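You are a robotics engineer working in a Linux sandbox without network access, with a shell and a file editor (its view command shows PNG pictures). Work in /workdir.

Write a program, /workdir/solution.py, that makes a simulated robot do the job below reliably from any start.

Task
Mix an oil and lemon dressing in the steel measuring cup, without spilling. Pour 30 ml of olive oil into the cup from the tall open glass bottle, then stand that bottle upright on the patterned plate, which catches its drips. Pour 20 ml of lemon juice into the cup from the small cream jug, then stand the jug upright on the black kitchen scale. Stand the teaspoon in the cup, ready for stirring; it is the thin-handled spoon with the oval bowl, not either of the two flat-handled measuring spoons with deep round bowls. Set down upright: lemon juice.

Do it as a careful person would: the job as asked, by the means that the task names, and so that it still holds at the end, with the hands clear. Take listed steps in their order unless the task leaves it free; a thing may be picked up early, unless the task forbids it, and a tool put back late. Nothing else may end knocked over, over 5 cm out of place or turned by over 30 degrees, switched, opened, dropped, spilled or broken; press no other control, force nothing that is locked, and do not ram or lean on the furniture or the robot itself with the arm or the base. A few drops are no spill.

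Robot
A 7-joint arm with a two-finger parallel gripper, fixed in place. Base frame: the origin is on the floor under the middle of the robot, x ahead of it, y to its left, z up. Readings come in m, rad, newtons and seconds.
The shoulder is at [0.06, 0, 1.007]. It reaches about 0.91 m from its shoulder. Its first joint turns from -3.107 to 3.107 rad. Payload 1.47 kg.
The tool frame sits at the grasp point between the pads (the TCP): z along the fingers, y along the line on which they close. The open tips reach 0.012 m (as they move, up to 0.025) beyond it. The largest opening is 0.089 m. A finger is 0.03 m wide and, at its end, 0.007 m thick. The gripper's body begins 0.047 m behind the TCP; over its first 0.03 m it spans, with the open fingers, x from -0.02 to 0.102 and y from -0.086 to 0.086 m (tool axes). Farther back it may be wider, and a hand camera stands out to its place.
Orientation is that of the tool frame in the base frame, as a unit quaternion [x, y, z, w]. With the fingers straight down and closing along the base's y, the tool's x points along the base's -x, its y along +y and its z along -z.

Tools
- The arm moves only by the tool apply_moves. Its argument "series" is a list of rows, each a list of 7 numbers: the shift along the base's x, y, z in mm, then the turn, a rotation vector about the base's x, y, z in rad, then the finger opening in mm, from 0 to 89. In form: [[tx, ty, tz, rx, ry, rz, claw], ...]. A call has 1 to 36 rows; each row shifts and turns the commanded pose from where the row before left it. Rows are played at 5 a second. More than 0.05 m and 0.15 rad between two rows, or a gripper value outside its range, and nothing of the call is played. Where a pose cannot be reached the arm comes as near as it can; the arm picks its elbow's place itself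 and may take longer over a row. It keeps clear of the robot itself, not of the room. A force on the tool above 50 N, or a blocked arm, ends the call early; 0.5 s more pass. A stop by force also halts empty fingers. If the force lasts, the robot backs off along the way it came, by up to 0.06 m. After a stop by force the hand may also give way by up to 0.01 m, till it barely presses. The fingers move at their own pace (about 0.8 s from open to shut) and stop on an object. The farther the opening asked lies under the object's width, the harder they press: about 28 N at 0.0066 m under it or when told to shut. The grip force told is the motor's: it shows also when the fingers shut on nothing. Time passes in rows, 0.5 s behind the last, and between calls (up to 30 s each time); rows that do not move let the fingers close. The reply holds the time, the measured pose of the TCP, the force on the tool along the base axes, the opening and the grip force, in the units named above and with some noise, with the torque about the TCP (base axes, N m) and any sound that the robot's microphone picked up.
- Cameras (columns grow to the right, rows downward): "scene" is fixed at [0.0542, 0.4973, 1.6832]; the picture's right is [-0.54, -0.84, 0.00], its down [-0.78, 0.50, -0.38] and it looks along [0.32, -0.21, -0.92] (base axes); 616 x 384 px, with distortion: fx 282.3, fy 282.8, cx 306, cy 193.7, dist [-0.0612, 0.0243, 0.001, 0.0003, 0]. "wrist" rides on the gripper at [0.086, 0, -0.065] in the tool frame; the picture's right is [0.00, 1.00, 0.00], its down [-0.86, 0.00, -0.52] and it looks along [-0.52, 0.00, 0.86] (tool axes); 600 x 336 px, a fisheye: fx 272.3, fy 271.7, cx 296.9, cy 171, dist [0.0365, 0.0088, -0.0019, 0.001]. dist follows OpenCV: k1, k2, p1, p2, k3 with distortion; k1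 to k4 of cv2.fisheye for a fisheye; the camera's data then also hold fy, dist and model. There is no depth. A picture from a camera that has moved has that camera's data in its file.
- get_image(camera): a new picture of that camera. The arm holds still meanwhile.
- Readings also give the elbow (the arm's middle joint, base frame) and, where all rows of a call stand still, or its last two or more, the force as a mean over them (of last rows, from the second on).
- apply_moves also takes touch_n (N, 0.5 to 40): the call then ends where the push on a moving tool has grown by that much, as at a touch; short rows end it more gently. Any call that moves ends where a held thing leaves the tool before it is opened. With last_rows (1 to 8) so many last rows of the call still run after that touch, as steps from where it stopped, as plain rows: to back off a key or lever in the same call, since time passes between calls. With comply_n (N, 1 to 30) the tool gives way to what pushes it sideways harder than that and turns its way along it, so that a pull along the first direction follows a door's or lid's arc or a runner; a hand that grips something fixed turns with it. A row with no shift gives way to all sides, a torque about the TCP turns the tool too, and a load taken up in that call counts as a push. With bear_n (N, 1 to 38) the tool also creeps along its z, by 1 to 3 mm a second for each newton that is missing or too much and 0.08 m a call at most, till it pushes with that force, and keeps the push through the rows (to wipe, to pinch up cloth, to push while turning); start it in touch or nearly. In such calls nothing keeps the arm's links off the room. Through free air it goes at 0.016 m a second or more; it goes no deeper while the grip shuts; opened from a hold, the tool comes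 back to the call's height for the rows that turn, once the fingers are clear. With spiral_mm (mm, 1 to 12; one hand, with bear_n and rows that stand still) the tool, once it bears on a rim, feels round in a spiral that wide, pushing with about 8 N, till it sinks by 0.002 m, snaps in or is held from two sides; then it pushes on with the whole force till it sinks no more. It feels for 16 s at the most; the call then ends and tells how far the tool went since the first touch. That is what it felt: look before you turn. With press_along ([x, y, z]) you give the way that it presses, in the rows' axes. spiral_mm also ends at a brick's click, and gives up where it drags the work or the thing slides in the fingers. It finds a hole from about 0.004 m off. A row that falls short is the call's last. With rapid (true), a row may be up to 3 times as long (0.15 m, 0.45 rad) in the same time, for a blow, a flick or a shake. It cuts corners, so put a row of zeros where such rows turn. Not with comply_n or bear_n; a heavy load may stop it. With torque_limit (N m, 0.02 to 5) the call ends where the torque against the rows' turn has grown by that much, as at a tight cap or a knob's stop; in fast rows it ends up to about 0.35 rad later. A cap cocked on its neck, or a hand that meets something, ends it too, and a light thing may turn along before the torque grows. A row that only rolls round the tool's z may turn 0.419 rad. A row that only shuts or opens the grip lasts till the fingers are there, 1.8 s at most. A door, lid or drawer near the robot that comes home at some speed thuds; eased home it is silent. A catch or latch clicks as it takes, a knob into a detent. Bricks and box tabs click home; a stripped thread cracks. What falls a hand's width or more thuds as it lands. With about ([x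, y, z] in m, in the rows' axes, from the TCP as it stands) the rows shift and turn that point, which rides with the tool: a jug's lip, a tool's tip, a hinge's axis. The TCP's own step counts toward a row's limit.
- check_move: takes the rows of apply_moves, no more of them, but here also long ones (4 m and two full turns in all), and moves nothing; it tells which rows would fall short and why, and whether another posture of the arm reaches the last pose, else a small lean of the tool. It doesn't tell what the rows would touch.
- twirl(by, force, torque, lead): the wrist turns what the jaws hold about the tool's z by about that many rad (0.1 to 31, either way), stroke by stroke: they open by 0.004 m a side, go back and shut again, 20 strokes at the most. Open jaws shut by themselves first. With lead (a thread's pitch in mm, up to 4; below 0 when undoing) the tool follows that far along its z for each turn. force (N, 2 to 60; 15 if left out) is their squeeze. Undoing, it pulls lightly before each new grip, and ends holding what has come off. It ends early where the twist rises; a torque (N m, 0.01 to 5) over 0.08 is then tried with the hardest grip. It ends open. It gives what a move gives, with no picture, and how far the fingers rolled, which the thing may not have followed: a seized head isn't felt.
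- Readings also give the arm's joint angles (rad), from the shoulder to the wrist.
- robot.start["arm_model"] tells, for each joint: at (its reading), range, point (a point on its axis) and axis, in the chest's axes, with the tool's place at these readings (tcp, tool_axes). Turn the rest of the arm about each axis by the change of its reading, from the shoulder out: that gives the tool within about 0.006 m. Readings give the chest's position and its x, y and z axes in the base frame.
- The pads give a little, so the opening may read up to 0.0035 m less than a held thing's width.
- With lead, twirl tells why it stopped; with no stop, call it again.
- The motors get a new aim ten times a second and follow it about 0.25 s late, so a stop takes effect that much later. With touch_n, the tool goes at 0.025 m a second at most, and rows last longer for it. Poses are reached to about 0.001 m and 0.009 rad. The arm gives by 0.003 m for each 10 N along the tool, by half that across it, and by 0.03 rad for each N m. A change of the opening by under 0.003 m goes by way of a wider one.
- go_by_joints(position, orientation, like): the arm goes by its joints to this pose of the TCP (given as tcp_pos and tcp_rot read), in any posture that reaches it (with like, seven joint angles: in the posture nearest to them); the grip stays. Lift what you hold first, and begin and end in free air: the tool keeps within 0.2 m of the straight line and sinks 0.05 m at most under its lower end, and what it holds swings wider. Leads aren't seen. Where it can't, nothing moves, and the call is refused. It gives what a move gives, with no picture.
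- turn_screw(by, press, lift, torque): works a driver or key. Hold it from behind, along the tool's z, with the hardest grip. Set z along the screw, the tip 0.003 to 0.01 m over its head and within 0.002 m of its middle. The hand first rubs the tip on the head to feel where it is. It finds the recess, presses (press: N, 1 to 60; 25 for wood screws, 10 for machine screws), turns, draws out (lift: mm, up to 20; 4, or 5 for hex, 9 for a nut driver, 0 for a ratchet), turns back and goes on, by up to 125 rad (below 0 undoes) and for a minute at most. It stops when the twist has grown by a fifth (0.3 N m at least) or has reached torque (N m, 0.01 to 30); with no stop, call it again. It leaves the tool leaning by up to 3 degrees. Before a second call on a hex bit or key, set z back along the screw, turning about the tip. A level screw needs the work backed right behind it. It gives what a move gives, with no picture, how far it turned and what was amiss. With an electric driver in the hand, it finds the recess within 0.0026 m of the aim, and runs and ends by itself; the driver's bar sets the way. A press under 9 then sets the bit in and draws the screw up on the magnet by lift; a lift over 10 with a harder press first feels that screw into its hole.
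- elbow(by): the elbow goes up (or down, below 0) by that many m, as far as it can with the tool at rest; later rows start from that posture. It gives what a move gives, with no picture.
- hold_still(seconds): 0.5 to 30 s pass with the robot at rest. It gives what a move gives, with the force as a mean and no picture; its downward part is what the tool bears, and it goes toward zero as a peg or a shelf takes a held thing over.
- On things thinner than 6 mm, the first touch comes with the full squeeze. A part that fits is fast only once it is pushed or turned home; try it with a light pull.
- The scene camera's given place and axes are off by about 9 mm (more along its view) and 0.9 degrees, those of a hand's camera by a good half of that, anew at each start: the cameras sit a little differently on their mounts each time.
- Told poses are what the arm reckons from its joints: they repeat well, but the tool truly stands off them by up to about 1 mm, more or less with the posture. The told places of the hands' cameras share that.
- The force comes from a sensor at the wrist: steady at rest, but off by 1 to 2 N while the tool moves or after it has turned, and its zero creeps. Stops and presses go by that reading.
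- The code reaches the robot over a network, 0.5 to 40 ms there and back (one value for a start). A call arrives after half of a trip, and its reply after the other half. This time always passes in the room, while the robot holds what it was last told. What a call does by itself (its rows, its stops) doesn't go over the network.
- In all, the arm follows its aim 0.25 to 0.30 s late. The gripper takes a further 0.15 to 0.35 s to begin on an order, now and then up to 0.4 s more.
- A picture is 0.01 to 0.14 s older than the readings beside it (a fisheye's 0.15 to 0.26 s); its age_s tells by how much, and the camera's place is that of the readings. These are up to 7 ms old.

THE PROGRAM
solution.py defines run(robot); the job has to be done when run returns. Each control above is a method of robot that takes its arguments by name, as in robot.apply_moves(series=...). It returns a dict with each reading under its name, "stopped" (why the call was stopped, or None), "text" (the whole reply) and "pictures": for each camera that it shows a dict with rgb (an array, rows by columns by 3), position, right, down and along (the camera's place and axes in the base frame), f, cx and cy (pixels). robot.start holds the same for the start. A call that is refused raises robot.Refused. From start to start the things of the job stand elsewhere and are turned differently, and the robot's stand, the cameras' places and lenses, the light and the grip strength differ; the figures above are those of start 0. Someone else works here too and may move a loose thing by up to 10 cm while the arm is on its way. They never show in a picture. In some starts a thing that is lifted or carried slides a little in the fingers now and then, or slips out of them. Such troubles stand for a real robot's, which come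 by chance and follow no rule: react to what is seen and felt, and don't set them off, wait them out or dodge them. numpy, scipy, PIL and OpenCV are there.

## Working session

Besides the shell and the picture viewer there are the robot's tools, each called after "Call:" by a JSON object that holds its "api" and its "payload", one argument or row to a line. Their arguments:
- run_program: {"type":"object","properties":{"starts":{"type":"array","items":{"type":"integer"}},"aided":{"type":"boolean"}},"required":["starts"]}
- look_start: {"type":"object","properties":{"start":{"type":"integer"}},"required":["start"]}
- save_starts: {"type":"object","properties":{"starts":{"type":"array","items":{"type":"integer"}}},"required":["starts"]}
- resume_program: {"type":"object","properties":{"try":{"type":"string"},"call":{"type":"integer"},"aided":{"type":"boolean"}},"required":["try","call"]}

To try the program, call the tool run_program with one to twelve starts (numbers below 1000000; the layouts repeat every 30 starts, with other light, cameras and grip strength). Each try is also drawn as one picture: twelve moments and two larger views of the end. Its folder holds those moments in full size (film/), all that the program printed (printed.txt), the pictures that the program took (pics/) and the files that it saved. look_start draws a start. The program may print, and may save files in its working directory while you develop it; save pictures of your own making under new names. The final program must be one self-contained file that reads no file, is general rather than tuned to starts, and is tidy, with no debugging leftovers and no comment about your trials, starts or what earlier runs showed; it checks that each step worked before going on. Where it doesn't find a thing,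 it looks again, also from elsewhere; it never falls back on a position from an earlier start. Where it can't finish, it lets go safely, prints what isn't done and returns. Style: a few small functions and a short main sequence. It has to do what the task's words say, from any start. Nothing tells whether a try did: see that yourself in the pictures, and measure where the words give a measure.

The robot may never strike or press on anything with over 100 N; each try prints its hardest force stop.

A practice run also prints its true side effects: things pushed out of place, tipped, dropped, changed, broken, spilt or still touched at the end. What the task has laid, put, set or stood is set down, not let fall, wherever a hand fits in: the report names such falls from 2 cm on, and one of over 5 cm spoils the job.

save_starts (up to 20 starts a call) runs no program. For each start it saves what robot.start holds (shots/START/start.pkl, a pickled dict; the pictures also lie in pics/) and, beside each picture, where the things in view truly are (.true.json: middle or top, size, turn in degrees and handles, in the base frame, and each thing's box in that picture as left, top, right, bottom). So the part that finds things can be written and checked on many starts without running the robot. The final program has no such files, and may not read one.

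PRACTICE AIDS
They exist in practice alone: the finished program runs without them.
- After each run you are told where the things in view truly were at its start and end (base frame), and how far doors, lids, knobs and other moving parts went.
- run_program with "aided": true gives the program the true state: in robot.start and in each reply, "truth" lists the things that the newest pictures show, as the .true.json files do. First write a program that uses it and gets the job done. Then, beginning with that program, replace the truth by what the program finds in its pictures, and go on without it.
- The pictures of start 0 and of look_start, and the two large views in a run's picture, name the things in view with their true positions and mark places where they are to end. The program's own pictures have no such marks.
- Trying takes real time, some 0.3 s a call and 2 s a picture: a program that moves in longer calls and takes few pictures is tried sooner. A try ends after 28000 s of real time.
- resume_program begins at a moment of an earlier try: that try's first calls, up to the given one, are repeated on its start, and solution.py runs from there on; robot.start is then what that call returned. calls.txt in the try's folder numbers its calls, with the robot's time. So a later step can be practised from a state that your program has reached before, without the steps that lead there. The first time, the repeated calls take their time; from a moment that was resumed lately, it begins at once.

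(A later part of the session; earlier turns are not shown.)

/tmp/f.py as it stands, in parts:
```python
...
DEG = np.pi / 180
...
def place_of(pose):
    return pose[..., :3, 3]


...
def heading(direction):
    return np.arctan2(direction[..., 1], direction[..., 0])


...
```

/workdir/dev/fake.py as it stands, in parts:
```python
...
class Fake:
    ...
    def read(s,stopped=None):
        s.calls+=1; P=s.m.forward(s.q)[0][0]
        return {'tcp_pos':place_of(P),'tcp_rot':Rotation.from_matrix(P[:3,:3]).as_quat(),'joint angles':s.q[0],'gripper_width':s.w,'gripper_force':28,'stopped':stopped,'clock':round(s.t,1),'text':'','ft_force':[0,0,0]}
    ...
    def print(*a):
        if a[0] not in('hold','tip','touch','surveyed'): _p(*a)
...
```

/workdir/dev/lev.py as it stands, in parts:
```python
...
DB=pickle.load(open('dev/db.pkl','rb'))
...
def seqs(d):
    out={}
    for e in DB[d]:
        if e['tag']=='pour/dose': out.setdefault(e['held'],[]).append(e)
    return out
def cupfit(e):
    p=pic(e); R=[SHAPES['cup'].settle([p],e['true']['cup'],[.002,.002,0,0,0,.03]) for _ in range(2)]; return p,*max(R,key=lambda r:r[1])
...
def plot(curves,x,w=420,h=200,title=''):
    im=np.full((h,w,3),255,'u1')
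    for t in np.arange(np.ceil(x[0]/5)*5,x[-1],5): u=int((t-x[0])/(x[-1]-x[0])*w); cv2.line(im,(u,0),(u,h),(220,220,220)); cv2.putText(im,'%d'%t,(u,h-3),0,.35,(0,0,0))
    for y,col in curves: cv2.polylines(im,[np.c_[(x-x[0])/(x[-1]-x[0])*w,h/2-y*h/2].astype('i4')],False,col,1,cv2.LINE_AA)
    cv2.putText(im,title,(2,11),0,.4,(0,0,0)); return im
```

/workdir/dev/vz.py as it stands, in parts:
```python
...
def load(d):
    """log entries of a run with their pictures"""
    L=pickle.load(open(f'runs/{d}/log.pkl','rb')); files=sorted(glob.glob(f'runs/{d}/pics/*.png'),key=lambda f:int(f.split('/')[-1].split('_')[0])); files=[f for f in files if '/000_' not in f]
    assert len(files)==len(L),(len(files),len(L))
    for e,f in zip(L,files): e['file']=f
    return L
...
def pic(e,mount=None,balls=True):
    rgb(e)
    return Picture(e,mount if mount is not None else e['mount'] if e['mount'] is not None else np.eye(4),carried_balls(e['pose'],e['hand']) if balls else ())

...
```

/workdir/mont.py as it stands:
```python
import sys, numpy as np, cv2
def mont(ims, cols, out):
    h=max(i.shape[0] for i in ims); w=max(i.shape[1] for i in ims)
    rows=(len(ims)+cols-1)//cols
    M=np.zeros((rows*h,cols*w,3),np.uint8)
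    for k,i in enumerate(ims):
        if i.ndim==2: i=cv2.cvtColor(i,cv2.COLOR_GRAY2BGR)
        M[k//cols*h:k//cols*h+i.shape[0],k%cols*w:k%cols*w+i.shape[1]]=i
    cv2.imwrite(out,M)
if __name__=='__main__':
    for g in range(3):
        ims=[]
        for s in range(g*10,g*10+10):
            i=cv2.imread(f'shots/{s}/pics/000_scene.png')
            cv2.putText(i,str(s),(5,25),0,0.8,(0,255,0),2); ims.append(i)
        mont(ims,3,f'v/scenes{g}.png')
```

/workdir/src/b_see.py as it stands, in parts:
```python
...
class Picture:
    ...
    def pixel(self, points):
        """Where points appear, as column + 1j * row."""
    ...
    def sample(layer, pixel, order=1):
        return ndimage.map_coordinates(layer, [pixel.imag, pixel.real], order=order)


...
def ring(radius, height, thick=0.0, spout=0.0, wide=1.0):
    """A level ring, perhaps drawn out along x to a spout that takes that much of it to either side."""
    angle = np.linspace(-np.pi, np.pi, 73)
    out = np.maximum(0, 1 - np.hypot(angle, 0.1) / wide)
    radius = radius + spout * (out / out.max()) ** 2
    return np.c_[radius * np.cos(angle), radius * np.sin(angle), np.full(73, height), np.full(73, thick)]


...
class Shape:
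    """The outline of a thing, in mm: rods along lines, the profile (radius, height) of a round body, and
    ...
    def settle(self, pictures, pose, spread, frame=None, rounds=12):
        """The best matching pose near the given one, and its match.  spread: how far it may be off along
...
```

View /workdir/v/s.png

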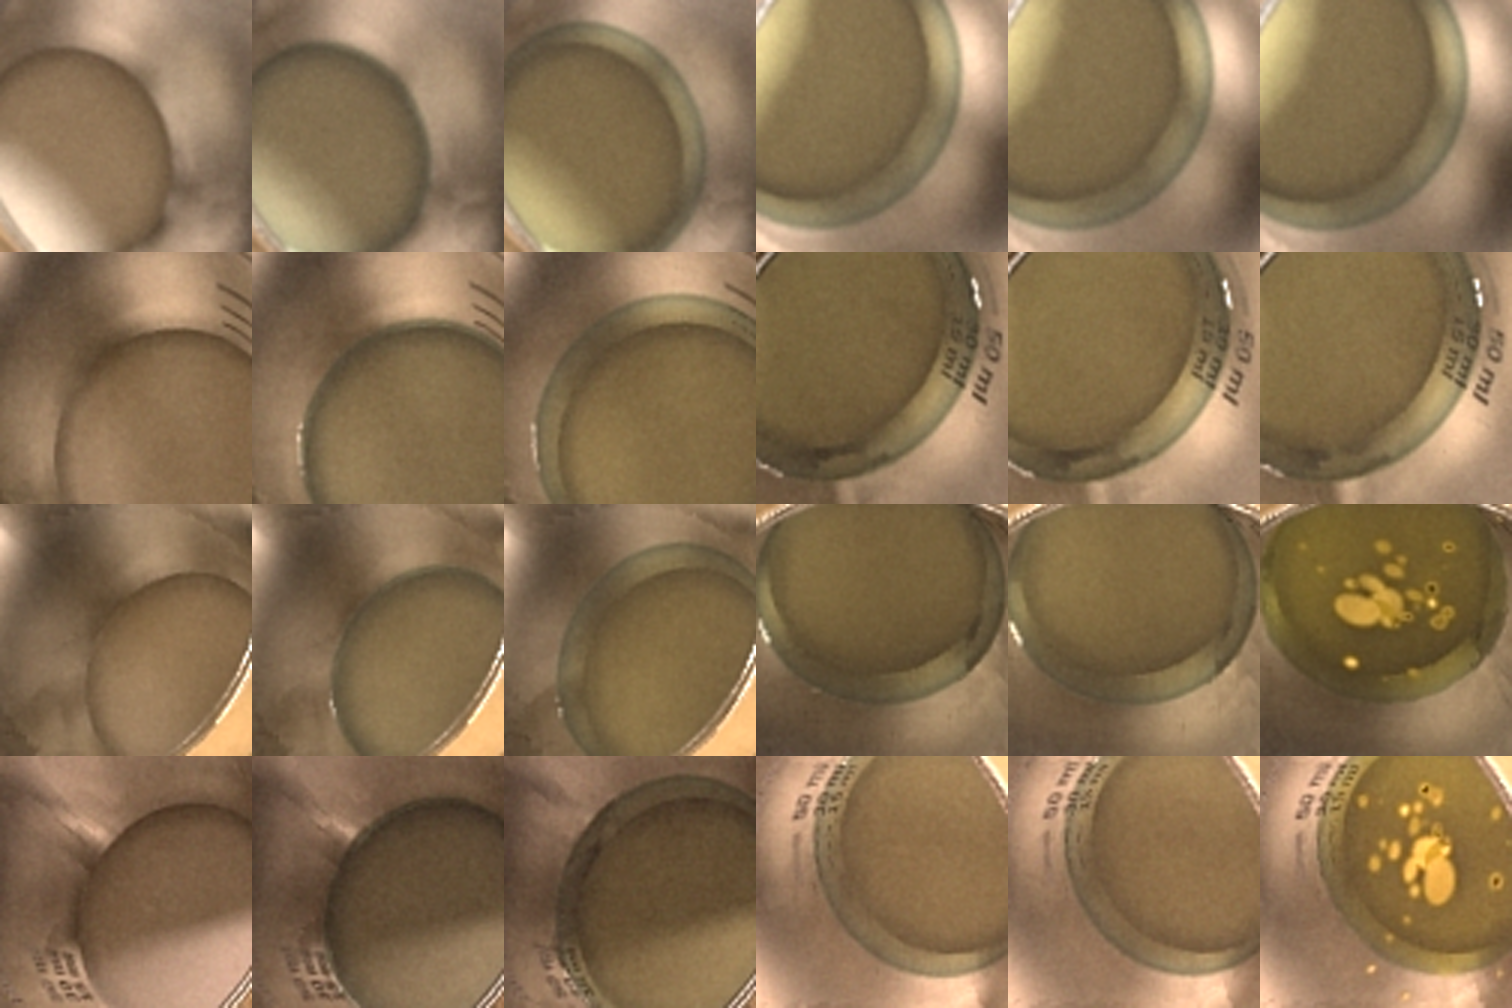

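```bash
cd /workdir && cat > /tmp/l2.py <<'E'
exec(open('/workdir/dev/lev.py').read())
H=np.arange(-0.006,0.030,0.0001)
def prof(p,c):
    a=heading(c-p.position)+np.linspace(-0.9,0.9,60); h=H[:,None]+0*a; r=0.0262+0.2206*h
    z=p.pixel(c+np.stack([r*np.cos(a),r*np.sin(a),h],-1))
    return np.stack([p.sample(p.colour[...,k],z) for k in range(3)])
def sl(x,s=6): return ndimage.gaussian_filter1d(x,s,axis=0,order=1)*10
for d in DB:
    if d[:3]!='009': continue
    S=seqs(d)
    for n in S:
        p,c,m=cupfit(S[n][0]); c=place_of(c); out=[]
        for k,e in enumerate(S[n]):
            p=pic(e); R,G,B=prof(p,c)
            if k==0 and n=='bottle':
                b=(R+G+B)/3; w=H<0.008
                f=np.tanh(sl(b)/.1).mean(1); v=np.tanh(sl(sl(b))/.1).mean(1)
                out.append('flank %.1f(%.2f) valley %.1f(%.2f) |'%(H[f[w].argmax()]*1000,f[w].max(),H[v[w].argmax()]*1000,v[w].max()))
            f=-sl(G-R).mean(1); g=np.tanh(sl(R)/.1).mean(1)
            out.append('%.1f(%.3f)'%(H[f.argmax()]*1000,f.max()))
        print(d[4:],n[:3],'m %.2f'%m,' '.join(out))
E
python3 /tmp/l2.py
```

```text
start10 bot m 0.65 flank 2.8(0.53) valley 0.9(0.33) | -5.1(0.002) -4.0(0.002) -1.1(0.003) 9.7(0.014) 13.9(0.014) 15.1(0.014)
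start10 jug m 0.63 15.8(0.012) 16.1(0.011) 16.2(0.012) 16.3(0.013) 16.2(0.009) 19.4(0.009)
start11 bot m 0.67 flank 5.3(0.32) valley 3.3(0.25) | 0.5(0.001) 1.1(0.002) 8.5(0.016) 13.3(0.015) 18.3(0.017) 19.3(0.017)
start11 jug m 0.70 17.0(0.015) 17.1(0.017) 16.9(0.017) 16.7(0.015) 16.2(0.010) 19.2(0.011)
start13 bot m 0.74 flank 3.4(0.46) valley 1.3(0.36) | -0.1(0.006) -4.4(0.002) 5.4(0.014) 8.9(0.013) 13.1(0.010) 15.9(0.013)
start13 jug m 0.59 15.6(0.015) 16.0(0.014) 15.8(0.015) 15.4(0.016) 14.2(0.012) 17.9(0.011)
start15 bot m 0.70 flank 3.0(0.72) valley 1.3(0.42) | 8.7(0.002) -4.3(0.001) 7.1(0.003) 8.2(0.013) 12.3(0.012) 14.4(0.012)
start2 bot m 0.72 flank 4.1(0.67) valley 2.0(0.36) | -0.3(0.001) 20.6(0.001) 7.6(0.009) 12.3(0.013) 16.1(0.015) 16.9(0.013)
start2 jug m 0.67 15.8(0.021) 15.8(0.022) 15.7(0.020) 15.7(0.021) 15.9(0.021) 14.6(0.015)
start22 bot m 0.70 flank 5.9(0.22) valley 3.0(0.19) | -1.6(0.001) -1.9(0.001) -2.7(0.002) 10.0(0.015) 14.1(0.017) 15.5(0.018)
start22 jug m 0.61 14.7(0.013) 14.5(0.013) 14.6(0.013) 14.3(0.011) 14.1(0.012) 14.2(0.009)
start27 bot m 0.75 flank 3.9(0.73) valley 2.2(0.48) | -2.3(0.002) 0.2(0.002) 7.6(0.012) 12.1(0.015) 14.6(0.015) 15.6(0.015)
start27 jug m 0.67 14.8(0.013) 15.2(0.013) 15.0(0.013) 14.5(0.012) 14.9(0.013) 14.9(0.013)
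start3 bot m 0.50 flank 5.3(0.26) valley 3.2(0.25) | 14.3(0.002) 24.4(0.002) 8.6(0.022) 12.3(0.018) 13.8(0.020) 14.4(0.022)
start3 jug m 0.63 13.1(0.018) 13.3(0.019) 12.3(0.018) 12.3(0.017) 12.6(0.018) 12.6(0.017)
start4 bot m 0.69 flank 3.6(0.37) valley 0.7(0.29) | -1.3(0.004) -0.6(0.002) 6.2(0.016) 10.8(0.016) 14.7(0.019) 16.1(0.018)
start4 jug m 0.68 15.6(0.020) 15.3(0.020) 15.5(0.019) 15.4(0.019) 15.4(0.018) 15.4(0.019)
start5 bot m 0.65 flank 5.2(0.26) valley 3.1(0.20) | -0.1(0.002) -1.7(0.001) 1.5(0.003) 11.9(0.018) 16.9(0.018) 17.3(0.018)
start5 jug m 0.67 15.5(0.016) 15.4(0.014) 15.3(0.015) 15.7(0.014) 15.7(0.014) 14.8(0.010)
start7 bot m 0.49 flank 3.7(0.61) valley 2.0(0.46) | -0.1(0.003) 0.3(0.003) -5.0(0.004) 7.7(0.012) 8.5(0.013) 10.0(0.014)
start9 bot m 0.69 flank 6.1(0.24) valley 2.6(0.16) | -2.4(0.001) 0.5(0.001) 0.9(0.001) -1.8(0.002) 8.2(0.003) 10.3(0.015)
start9 jug m 0.71 8.9(0.017) 8.6(0.016) 9.0(0.016) 8.8(0.016) 9.0(0.017) 8.7(0.017)
```

```bash
cd /workdir && cat > /tmp/l3.py <<'E'
exec(open('/workdir/dev/lev.py').read())
H=np.arange(0.004,0.028,0.0001)
def prof(p,c,span=.9,n=60):
    a=heading(c-p.position)+np.linspace(-span,span,n); h=H[:,None]+0*a; r=0.0262+0.2206*h
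    z=p.pixel(c+np.stack([r*np.cos(a),r*np.sin(a),h],-1))
    return np.stack([p.sample(p.colour[...,k],z) for k in range(3)])
rows=[]
for d in ('009_start2','009_start10','009_start11','009_start13'):
    S=seqs(d)['jug']; p,c,m=cupfit(S[0]); c=place_of(c); ims=[]; cur=[[],[],[]]
    for k,e in enumerate((S[0],S[-2],S[-1])):
        p=pic(e); P=prof(p,c,1.3,200); im=np.exp(P).transpose(1,2,0)[::-1,:,::-1]-12; ims.append(np.clip(im*1.5,0,255).astype('u1'))
        R,G,B=prof(p,c).mean(2); col=[(0,0,0),(255,0,0),(0,0,255)][k]
        cur[0].append(((G-G[-40])*2,col)); cur[1].append(((G-R-(G-R)[-40])*4,col)); cur[2].append(((G-B-(G-B)[-40])*1.5-.3,col))
    ims+=[plot(c_,H*1000,300,240,t) for c_,t in zip(cur,('G','G-R','G-B'))]
    rows.append(np.hstack(ims))
cv2.imwrite('v/s.png',np.vstack(rows))
E
python3 /tmp/l3.py
```

```text
(no output)
```

View /workdir/v/s.png

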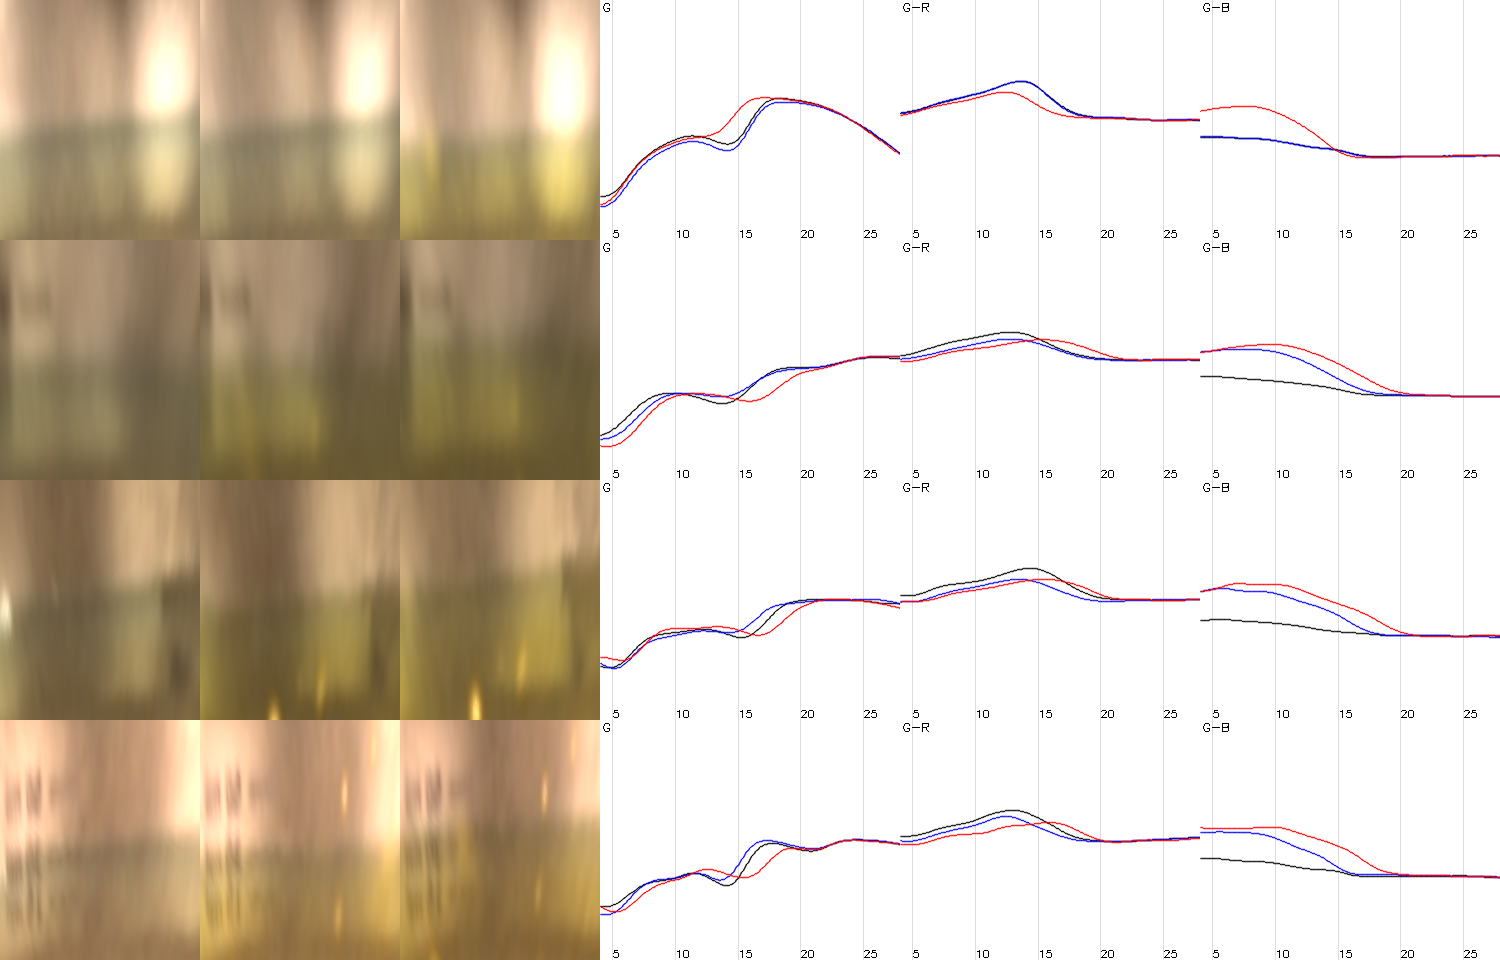

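```bash
cd /workdir && cat > /tmp/l4.py <<'E'
exec(open('/workdir/dev/lev.py').read())
rows=[]; ims=[]
for d,n in (('009_start2','bottle'),('009_start11','bottle'),('009_start22','bottle'),('009_start3','bottle'),('009_start9','bottle'),('009_start4','jug')):
    e=seqs(d)[n][0]; p,c,m=cupfit(e); c=place_of(c)
    a,r=np.meshgrid(heading(c-p.position)+np.linspace(-np.pi,np.pi,1100),np.linspace(.050,.036,112))
    z=p.pixel(c+np.dstack([r*np.cos(a),r*np.sin(a),0*r+.0648]))
    im=cv2.remap(e['rgb'][...,::-1].copy(),z.real.astype('f4'),z.imag.astype('f4'),cv2.INTER_CUBIC); im[64,::10]=(0,255,0); im[48,::30]=(255,0,0); im[80,::30]=(255,0,0); ims.append(im)
cv2.imwrite('v/s.png',np.vstack(ims))
E
python3 /tmp/l4.py
```

```text
(no output)
```

View /workdir/v/s.png

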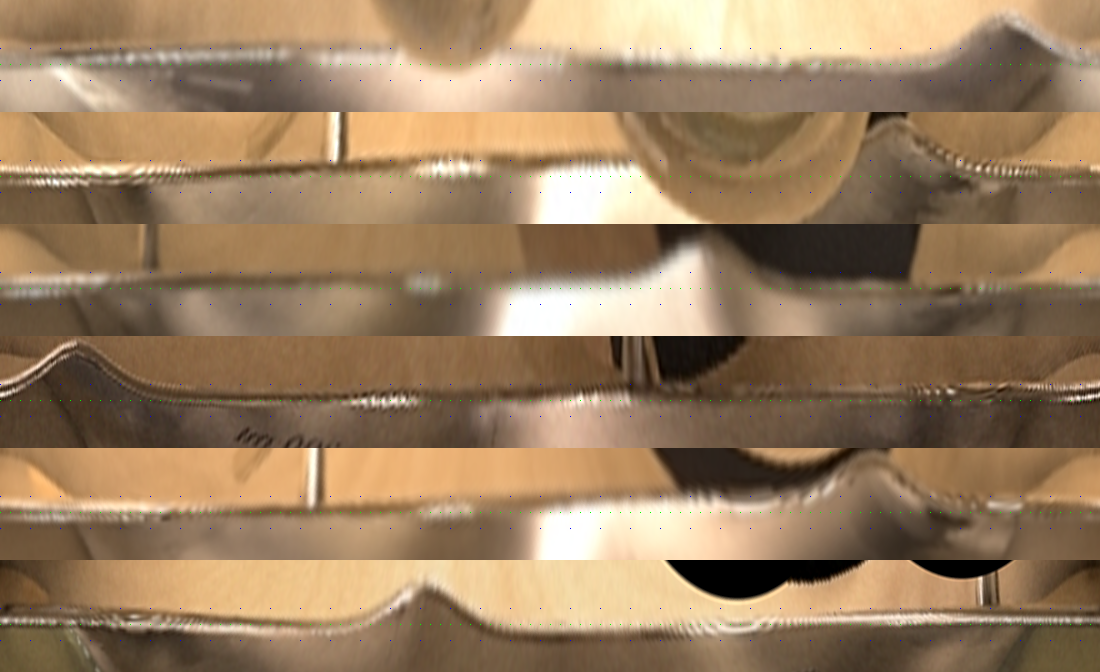

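```bash
cd /workdir && cat > /tmp/l5.py <<'E'
exec(open('/workdir/dev/lev.py').read())
H=np.arange(-0.006,0.030,0.0001)
def prof(p,c):
    a=heading(c-p.position)+np.linspace(-0.9,0.9,60); h=H[:,None]+0*a; r=0.0262+0.2206*h
    z=p.pixel(c+np.stack([r*np.cos(a),r*np.sin(a),h],-1))
    return np.stack([p.sample(p.colour[...,k],z) for k in range(3)])
def sl(x,s=6): return ndimage.gaussian_filter1d(x,s,axis=0,order=1)*10
D={}
for d in DB:
    if d[:3]=='009' and 'jug' in seqs(d):
        S=seqs(d); D[d]=[(pic(e),e['true']['cup']) for e in (S['bottle'][0],S['bottle'][-1],S['jug'][0],S['jug'][1])]
def test(sh,dz,slack=0):
    out=[]; Zs=[]
    for d in D:
        o=[]
        for k,(p,c) in enumerate(D[d]):
            c0=c; c,m=sh.settle([p],c,[.002,.002,dz,0,0,.03],rounds=16); Zs.append([c[2,3]-.9,m]); R,G,B=prof(p,place_of(c))
            if k==0: f=np.tanh(sl((R+G+B)/3)/.1).mean(1)*(H<.008)
            else: f=-sl(G-R).mean(1)
            o.append(H[f.argmax()]*1000)
        out.append(o)
    o=np.array(out); Zs=np.array(Zs)
    print(' floor',o[:,0].round(1),'sd %.2f'%o[:,0].std()); x=o[:,1]-o[:,2]; y=x-o[:,0]
    print(' oil-jug',x.round(1),'sd %.2f; floor-referenced sd %.2f; repeat %.2f'%(x.std(),y.std(),(o[:,2]-o[:,3]).std()),'z %.1f+-%.1f m %.2f'%(Zs[:,0].mean()*1000,Zs[:,0].std()*1000,Zs[:,1].mean()),flush=True)
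for name,sh in dict(rod=Shape([ring(42.4,64,1.0,5.6,.6)],spacing=.0005),three=Shape([ring(42.4,64,1.0,5.6,.6),ring(42.4,64,.33,5.6,.6)],spacing=.001),rod8=Shape([ring(42.4,64,.75,5.6,.6)],spacing=.0005),outer=Shape([ring(43.3,64,0,5.6,.6)],bare=[ring(44.8,64,0,5.6,.6)],spacing=.001)).items():
    for dz in (0,.002): print(name,dz); test(sh,dz)
E
python3 /tmp/l5.py
```

```text
rod 0
 floor [2.6 3.6 4.2 3.5 4.3 4.4 5.1 3.8 3.9 4.9] sd 0.69
 oil-jug [-0.8  1.1  1.2  0.5 -0.1  0.5  1.1  0.5  0.2 -0.1] sd 0.60; floor-referenced sd 0.70; repeat 0.27 z -0.0+-0.0 m 0.65
rod 0.002
 floor [2.4 3.9 3.2 3.3 4.2 3.9 4.  3.8 4.7 4.4] sd 0.63
 oil-jug [-0.7  0.3  0.8 -0.2 -0.2  1.2  1.5  0.2  0.3  0.1] sd 0.64; floor-referenced sd 0.73; repeat 0.35 z 1.0+-0.8 m 0.67
three 0
 floor [2.4 3.7 3.9 3.1 5.  3.6 5.1 3.7 4.3 5.2] sd 0.86
 oil-jug [-0.8  1.   0.7  0.2  0.6  0.9  1.8  0.8  1.2  0.1] sd 0.67; floor-referenced sd 0.74; repeat 0.29 z -0.0+-0.0 m 0.66
three 0.002
 floor [2.4 4.  3.7 2.9 4.9 3.5 4.8 3.6 4.9 4.9] sd 0.86
 oil-jug [-1.   0.3  1.   0.3  0.6  0.4  1.5  0.6  1.   0.3] sd 0.62; floor-referenced sd 0.63; repeat 0.35 z 0.8+-0.9 m 0.67
rod8 0
 floor [2.2 3.7 3.7 3.5 4.5 3.9 5.  3.7 4.  4.4] sd 0.71
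 oil-jug [-1.   1.1  1.4  0.3  0.3  1.1  1.5  0.8  0.7  0.1] sd 0.71; floor-referenced sd 0.61; repeat 0.24 z -0.0+-0.0 m 0.69
rod8 0.002
 floor [2.1 3.7 3.2 3.1 4.2 3.6 4.5 3.6 5.  4.5] sd 0.80
 oil-jug [-1.2  0.7  0.6 -0.1  0.   1.3  1.5  0.9  0.7  0.1] sd 0.74; floor-referenced sd 0.71; repeat 0.28 z 0.8+-0.8 m 0.70
outer 0
 floor [3.4 5.2 4.5 4.9 5.5 5.1 5.4 4.6 4.9 6.3] sd 0.72
 oil-jug [-0.5  0.3  1.9  2.   2.3  3.2  1.6  1.2  2.2 -0.1] sd 1.12; floor-referenced sd 1.23; repeat 0.27 z -0.0+-0.0 m 0.36
outer 0.002
 floor [3.2 4.1 3.9 3.8 4.4 4.2 4.7 3.9 4.6 4.7] sd 0.45
 oil-jug [-0.6  0.2  0.4  0.7 -0.3  1.3  1.6  0.6  0.9 -0.1] sd 0.66; floor-referenced sd 0.62; repeat 0.74 z 1.9+-1.1 m 0.47
```

```bash
cd /workdir
sed -n 1,30p runs/011_start4/calls.txt | cut -c1-220; grep -n "get_image" dev/base.py | head -3; python3 - <<'E'
exec(open('/workdir/dev/vz.py').read())
DB=pickle.load(open('dev/db.pkl','rb'))
print(sorted(int(heading(DB[d][-1]['true']['scale'][:3,0])/DEG) for d in DB if d[:3] in('012','013','014')))
print([(e['tag'],e['cam'][0],e['held']) for e in DB['009_start4']][9:])
print([(e['tag'],e['cam'][0],e['held']) for e in DB['011_start4']][9:])
print(DB['011_start4'][-1]['read'].keys())
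d=pickle.load(open('runs/008_start1/e.pkl','rb')); print(type(d), d[0].keys() if isinstance(d,list) else list(d)[:10])
E
```

```text
1 0.8 s apply_moves
2 2.1 s go_by_joints
3 3.5 s go_by_joints
4 4.9 s go_by_joints
5 5.3 s get_image
6 7.6 s go_by_joints
7 8.0 s get_image
8 9.5 s go_by_joints
9 9.9 s get_image
10 12.2 s go_by_joints
11 12.6 s get_image
12 14.1 s go_by_joints
13 14.5 s get_image
14 15.3 s get_image
15 22.5 s go_by_joints
16 24.8 s go_by_joints
17 26.8 s go_by_joints
18 28.0 s go_by_joints
19 30.2 s go_by_joints
20 32.4 s go_by_joints
21 33.7 s go_by_joints
22 34.1 s get_image
23 35.2 s apply_moves
24 36.9 s apply_moves
25 37.3 s get_image
26 40.5 s apply_moves
27 42.2 s apply_moves
28 42.6 s get_image
29 43.8 s apply_moves
30 44.2 s get_image
66:        r=s.rb.get_image(camera=cam); p=dict(r['pictures'][cam]); p['tag']=tag; p['cam']=cam
[-45, -45, -45, 0, 0, 0, 0, 0, 0, 0, 0, 0, 0, 0, 0, 0, 44, 44, 44, 44, 44, 44, 44, 44, 44, 44, 44, 44, 44]
[('pour/find_again', 's', 'bottle'), ('pour/dose', 'w', 'bottle'), ('pour/dose', 'w', 'bottle'), ('pour/dose', 'w', 'bottle'), ('pour/dose', 'w', 'bottle'), ('pour/dose', 'w', 'bottle'), ('pour/dose', 'w', 'bottle'), ('set_down/find_again', 'w', 'bottle'), ('set_down/find_again', 's', 'bottle'), ('set_down', 's', 'bottle'), ('set_down', 'w', None), ('survey', 'w', None), ('survey', 'w', None), ('survey', 'w', None), ('survey', 'w', None), ('survey', 'w', None), ('survey', 's', None), ('pour/take', 'w', None), ('pour/take/check_hold', 'w', 'jug'), ('pour/find_again', 'w', 'jug'), ('pour/find_again', 's', 'jug'), ('pour/dose', 'w', 'jug'), ('pour/dose', 'w', 'jug'), ('pour/dose', 'w', 'jug'), ('pour/dose', 'w', 'jug'), ('pour/dose', 'w', 'jug'), ('pour/dose', 'w', 'jug'), ('set_down/find_again', 'w', 'jug'), ('set_down/find_again',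 's', 'jug'), ('set_down', 's', 'jug'), ('set_down', 'w', None), ('survey', 'w', None), ('survey', 'w', None), ('survey', 'w', None), ('survey', 'w', None), ('survey', 'w', None), ('survey', 's', None), ('stand_spoon/take', 'w', None), ('', 'w', None), ('', 's', None)]
[('pour/turn_jug/take/check_hold', 'w', 'jug'), ('pour/turn_jug', 'w', 'jug'), ('pour/turn_jug/let_down', 'w', None), ('pour/take', 'w', None), ('pour/take', 'w', None), ('pour/take', 'w', 'jug'), ('pour/take/check_hold', 'w', 'jug'), ('pour/find_again', 'w', 'jug'), ('pour/find_again', 's', 'jug'), ('pour/dose', 'w', 'jug'), ('pour/dose', 'w', 'jug'), ('pour/dose', 'w', 'jug'), ('pour/dose', 'w', 'jug'), ('pour/dose', 'w', 'jug'), ('set_down/find_again', 'w', 'jug'), ('set_down/find_again', 's', 'jug'), ('set_down', 's', 'jug'), ('set_down', 'w', 'jug'), ('set_down/let_down', 'w', None)]
dict_keys(['stopped', 'text', 'clock', 'tcp_pos', 'tcp_rot', 'ft_force', 'wrist_torque', 'gripper_width', 'gripper_force', 'joint angles', 'elbow', "joints allow a turn about the tool's z of", 'chest position', 'chest axes'])
<class 'dict'> ['shots', 'start']
```

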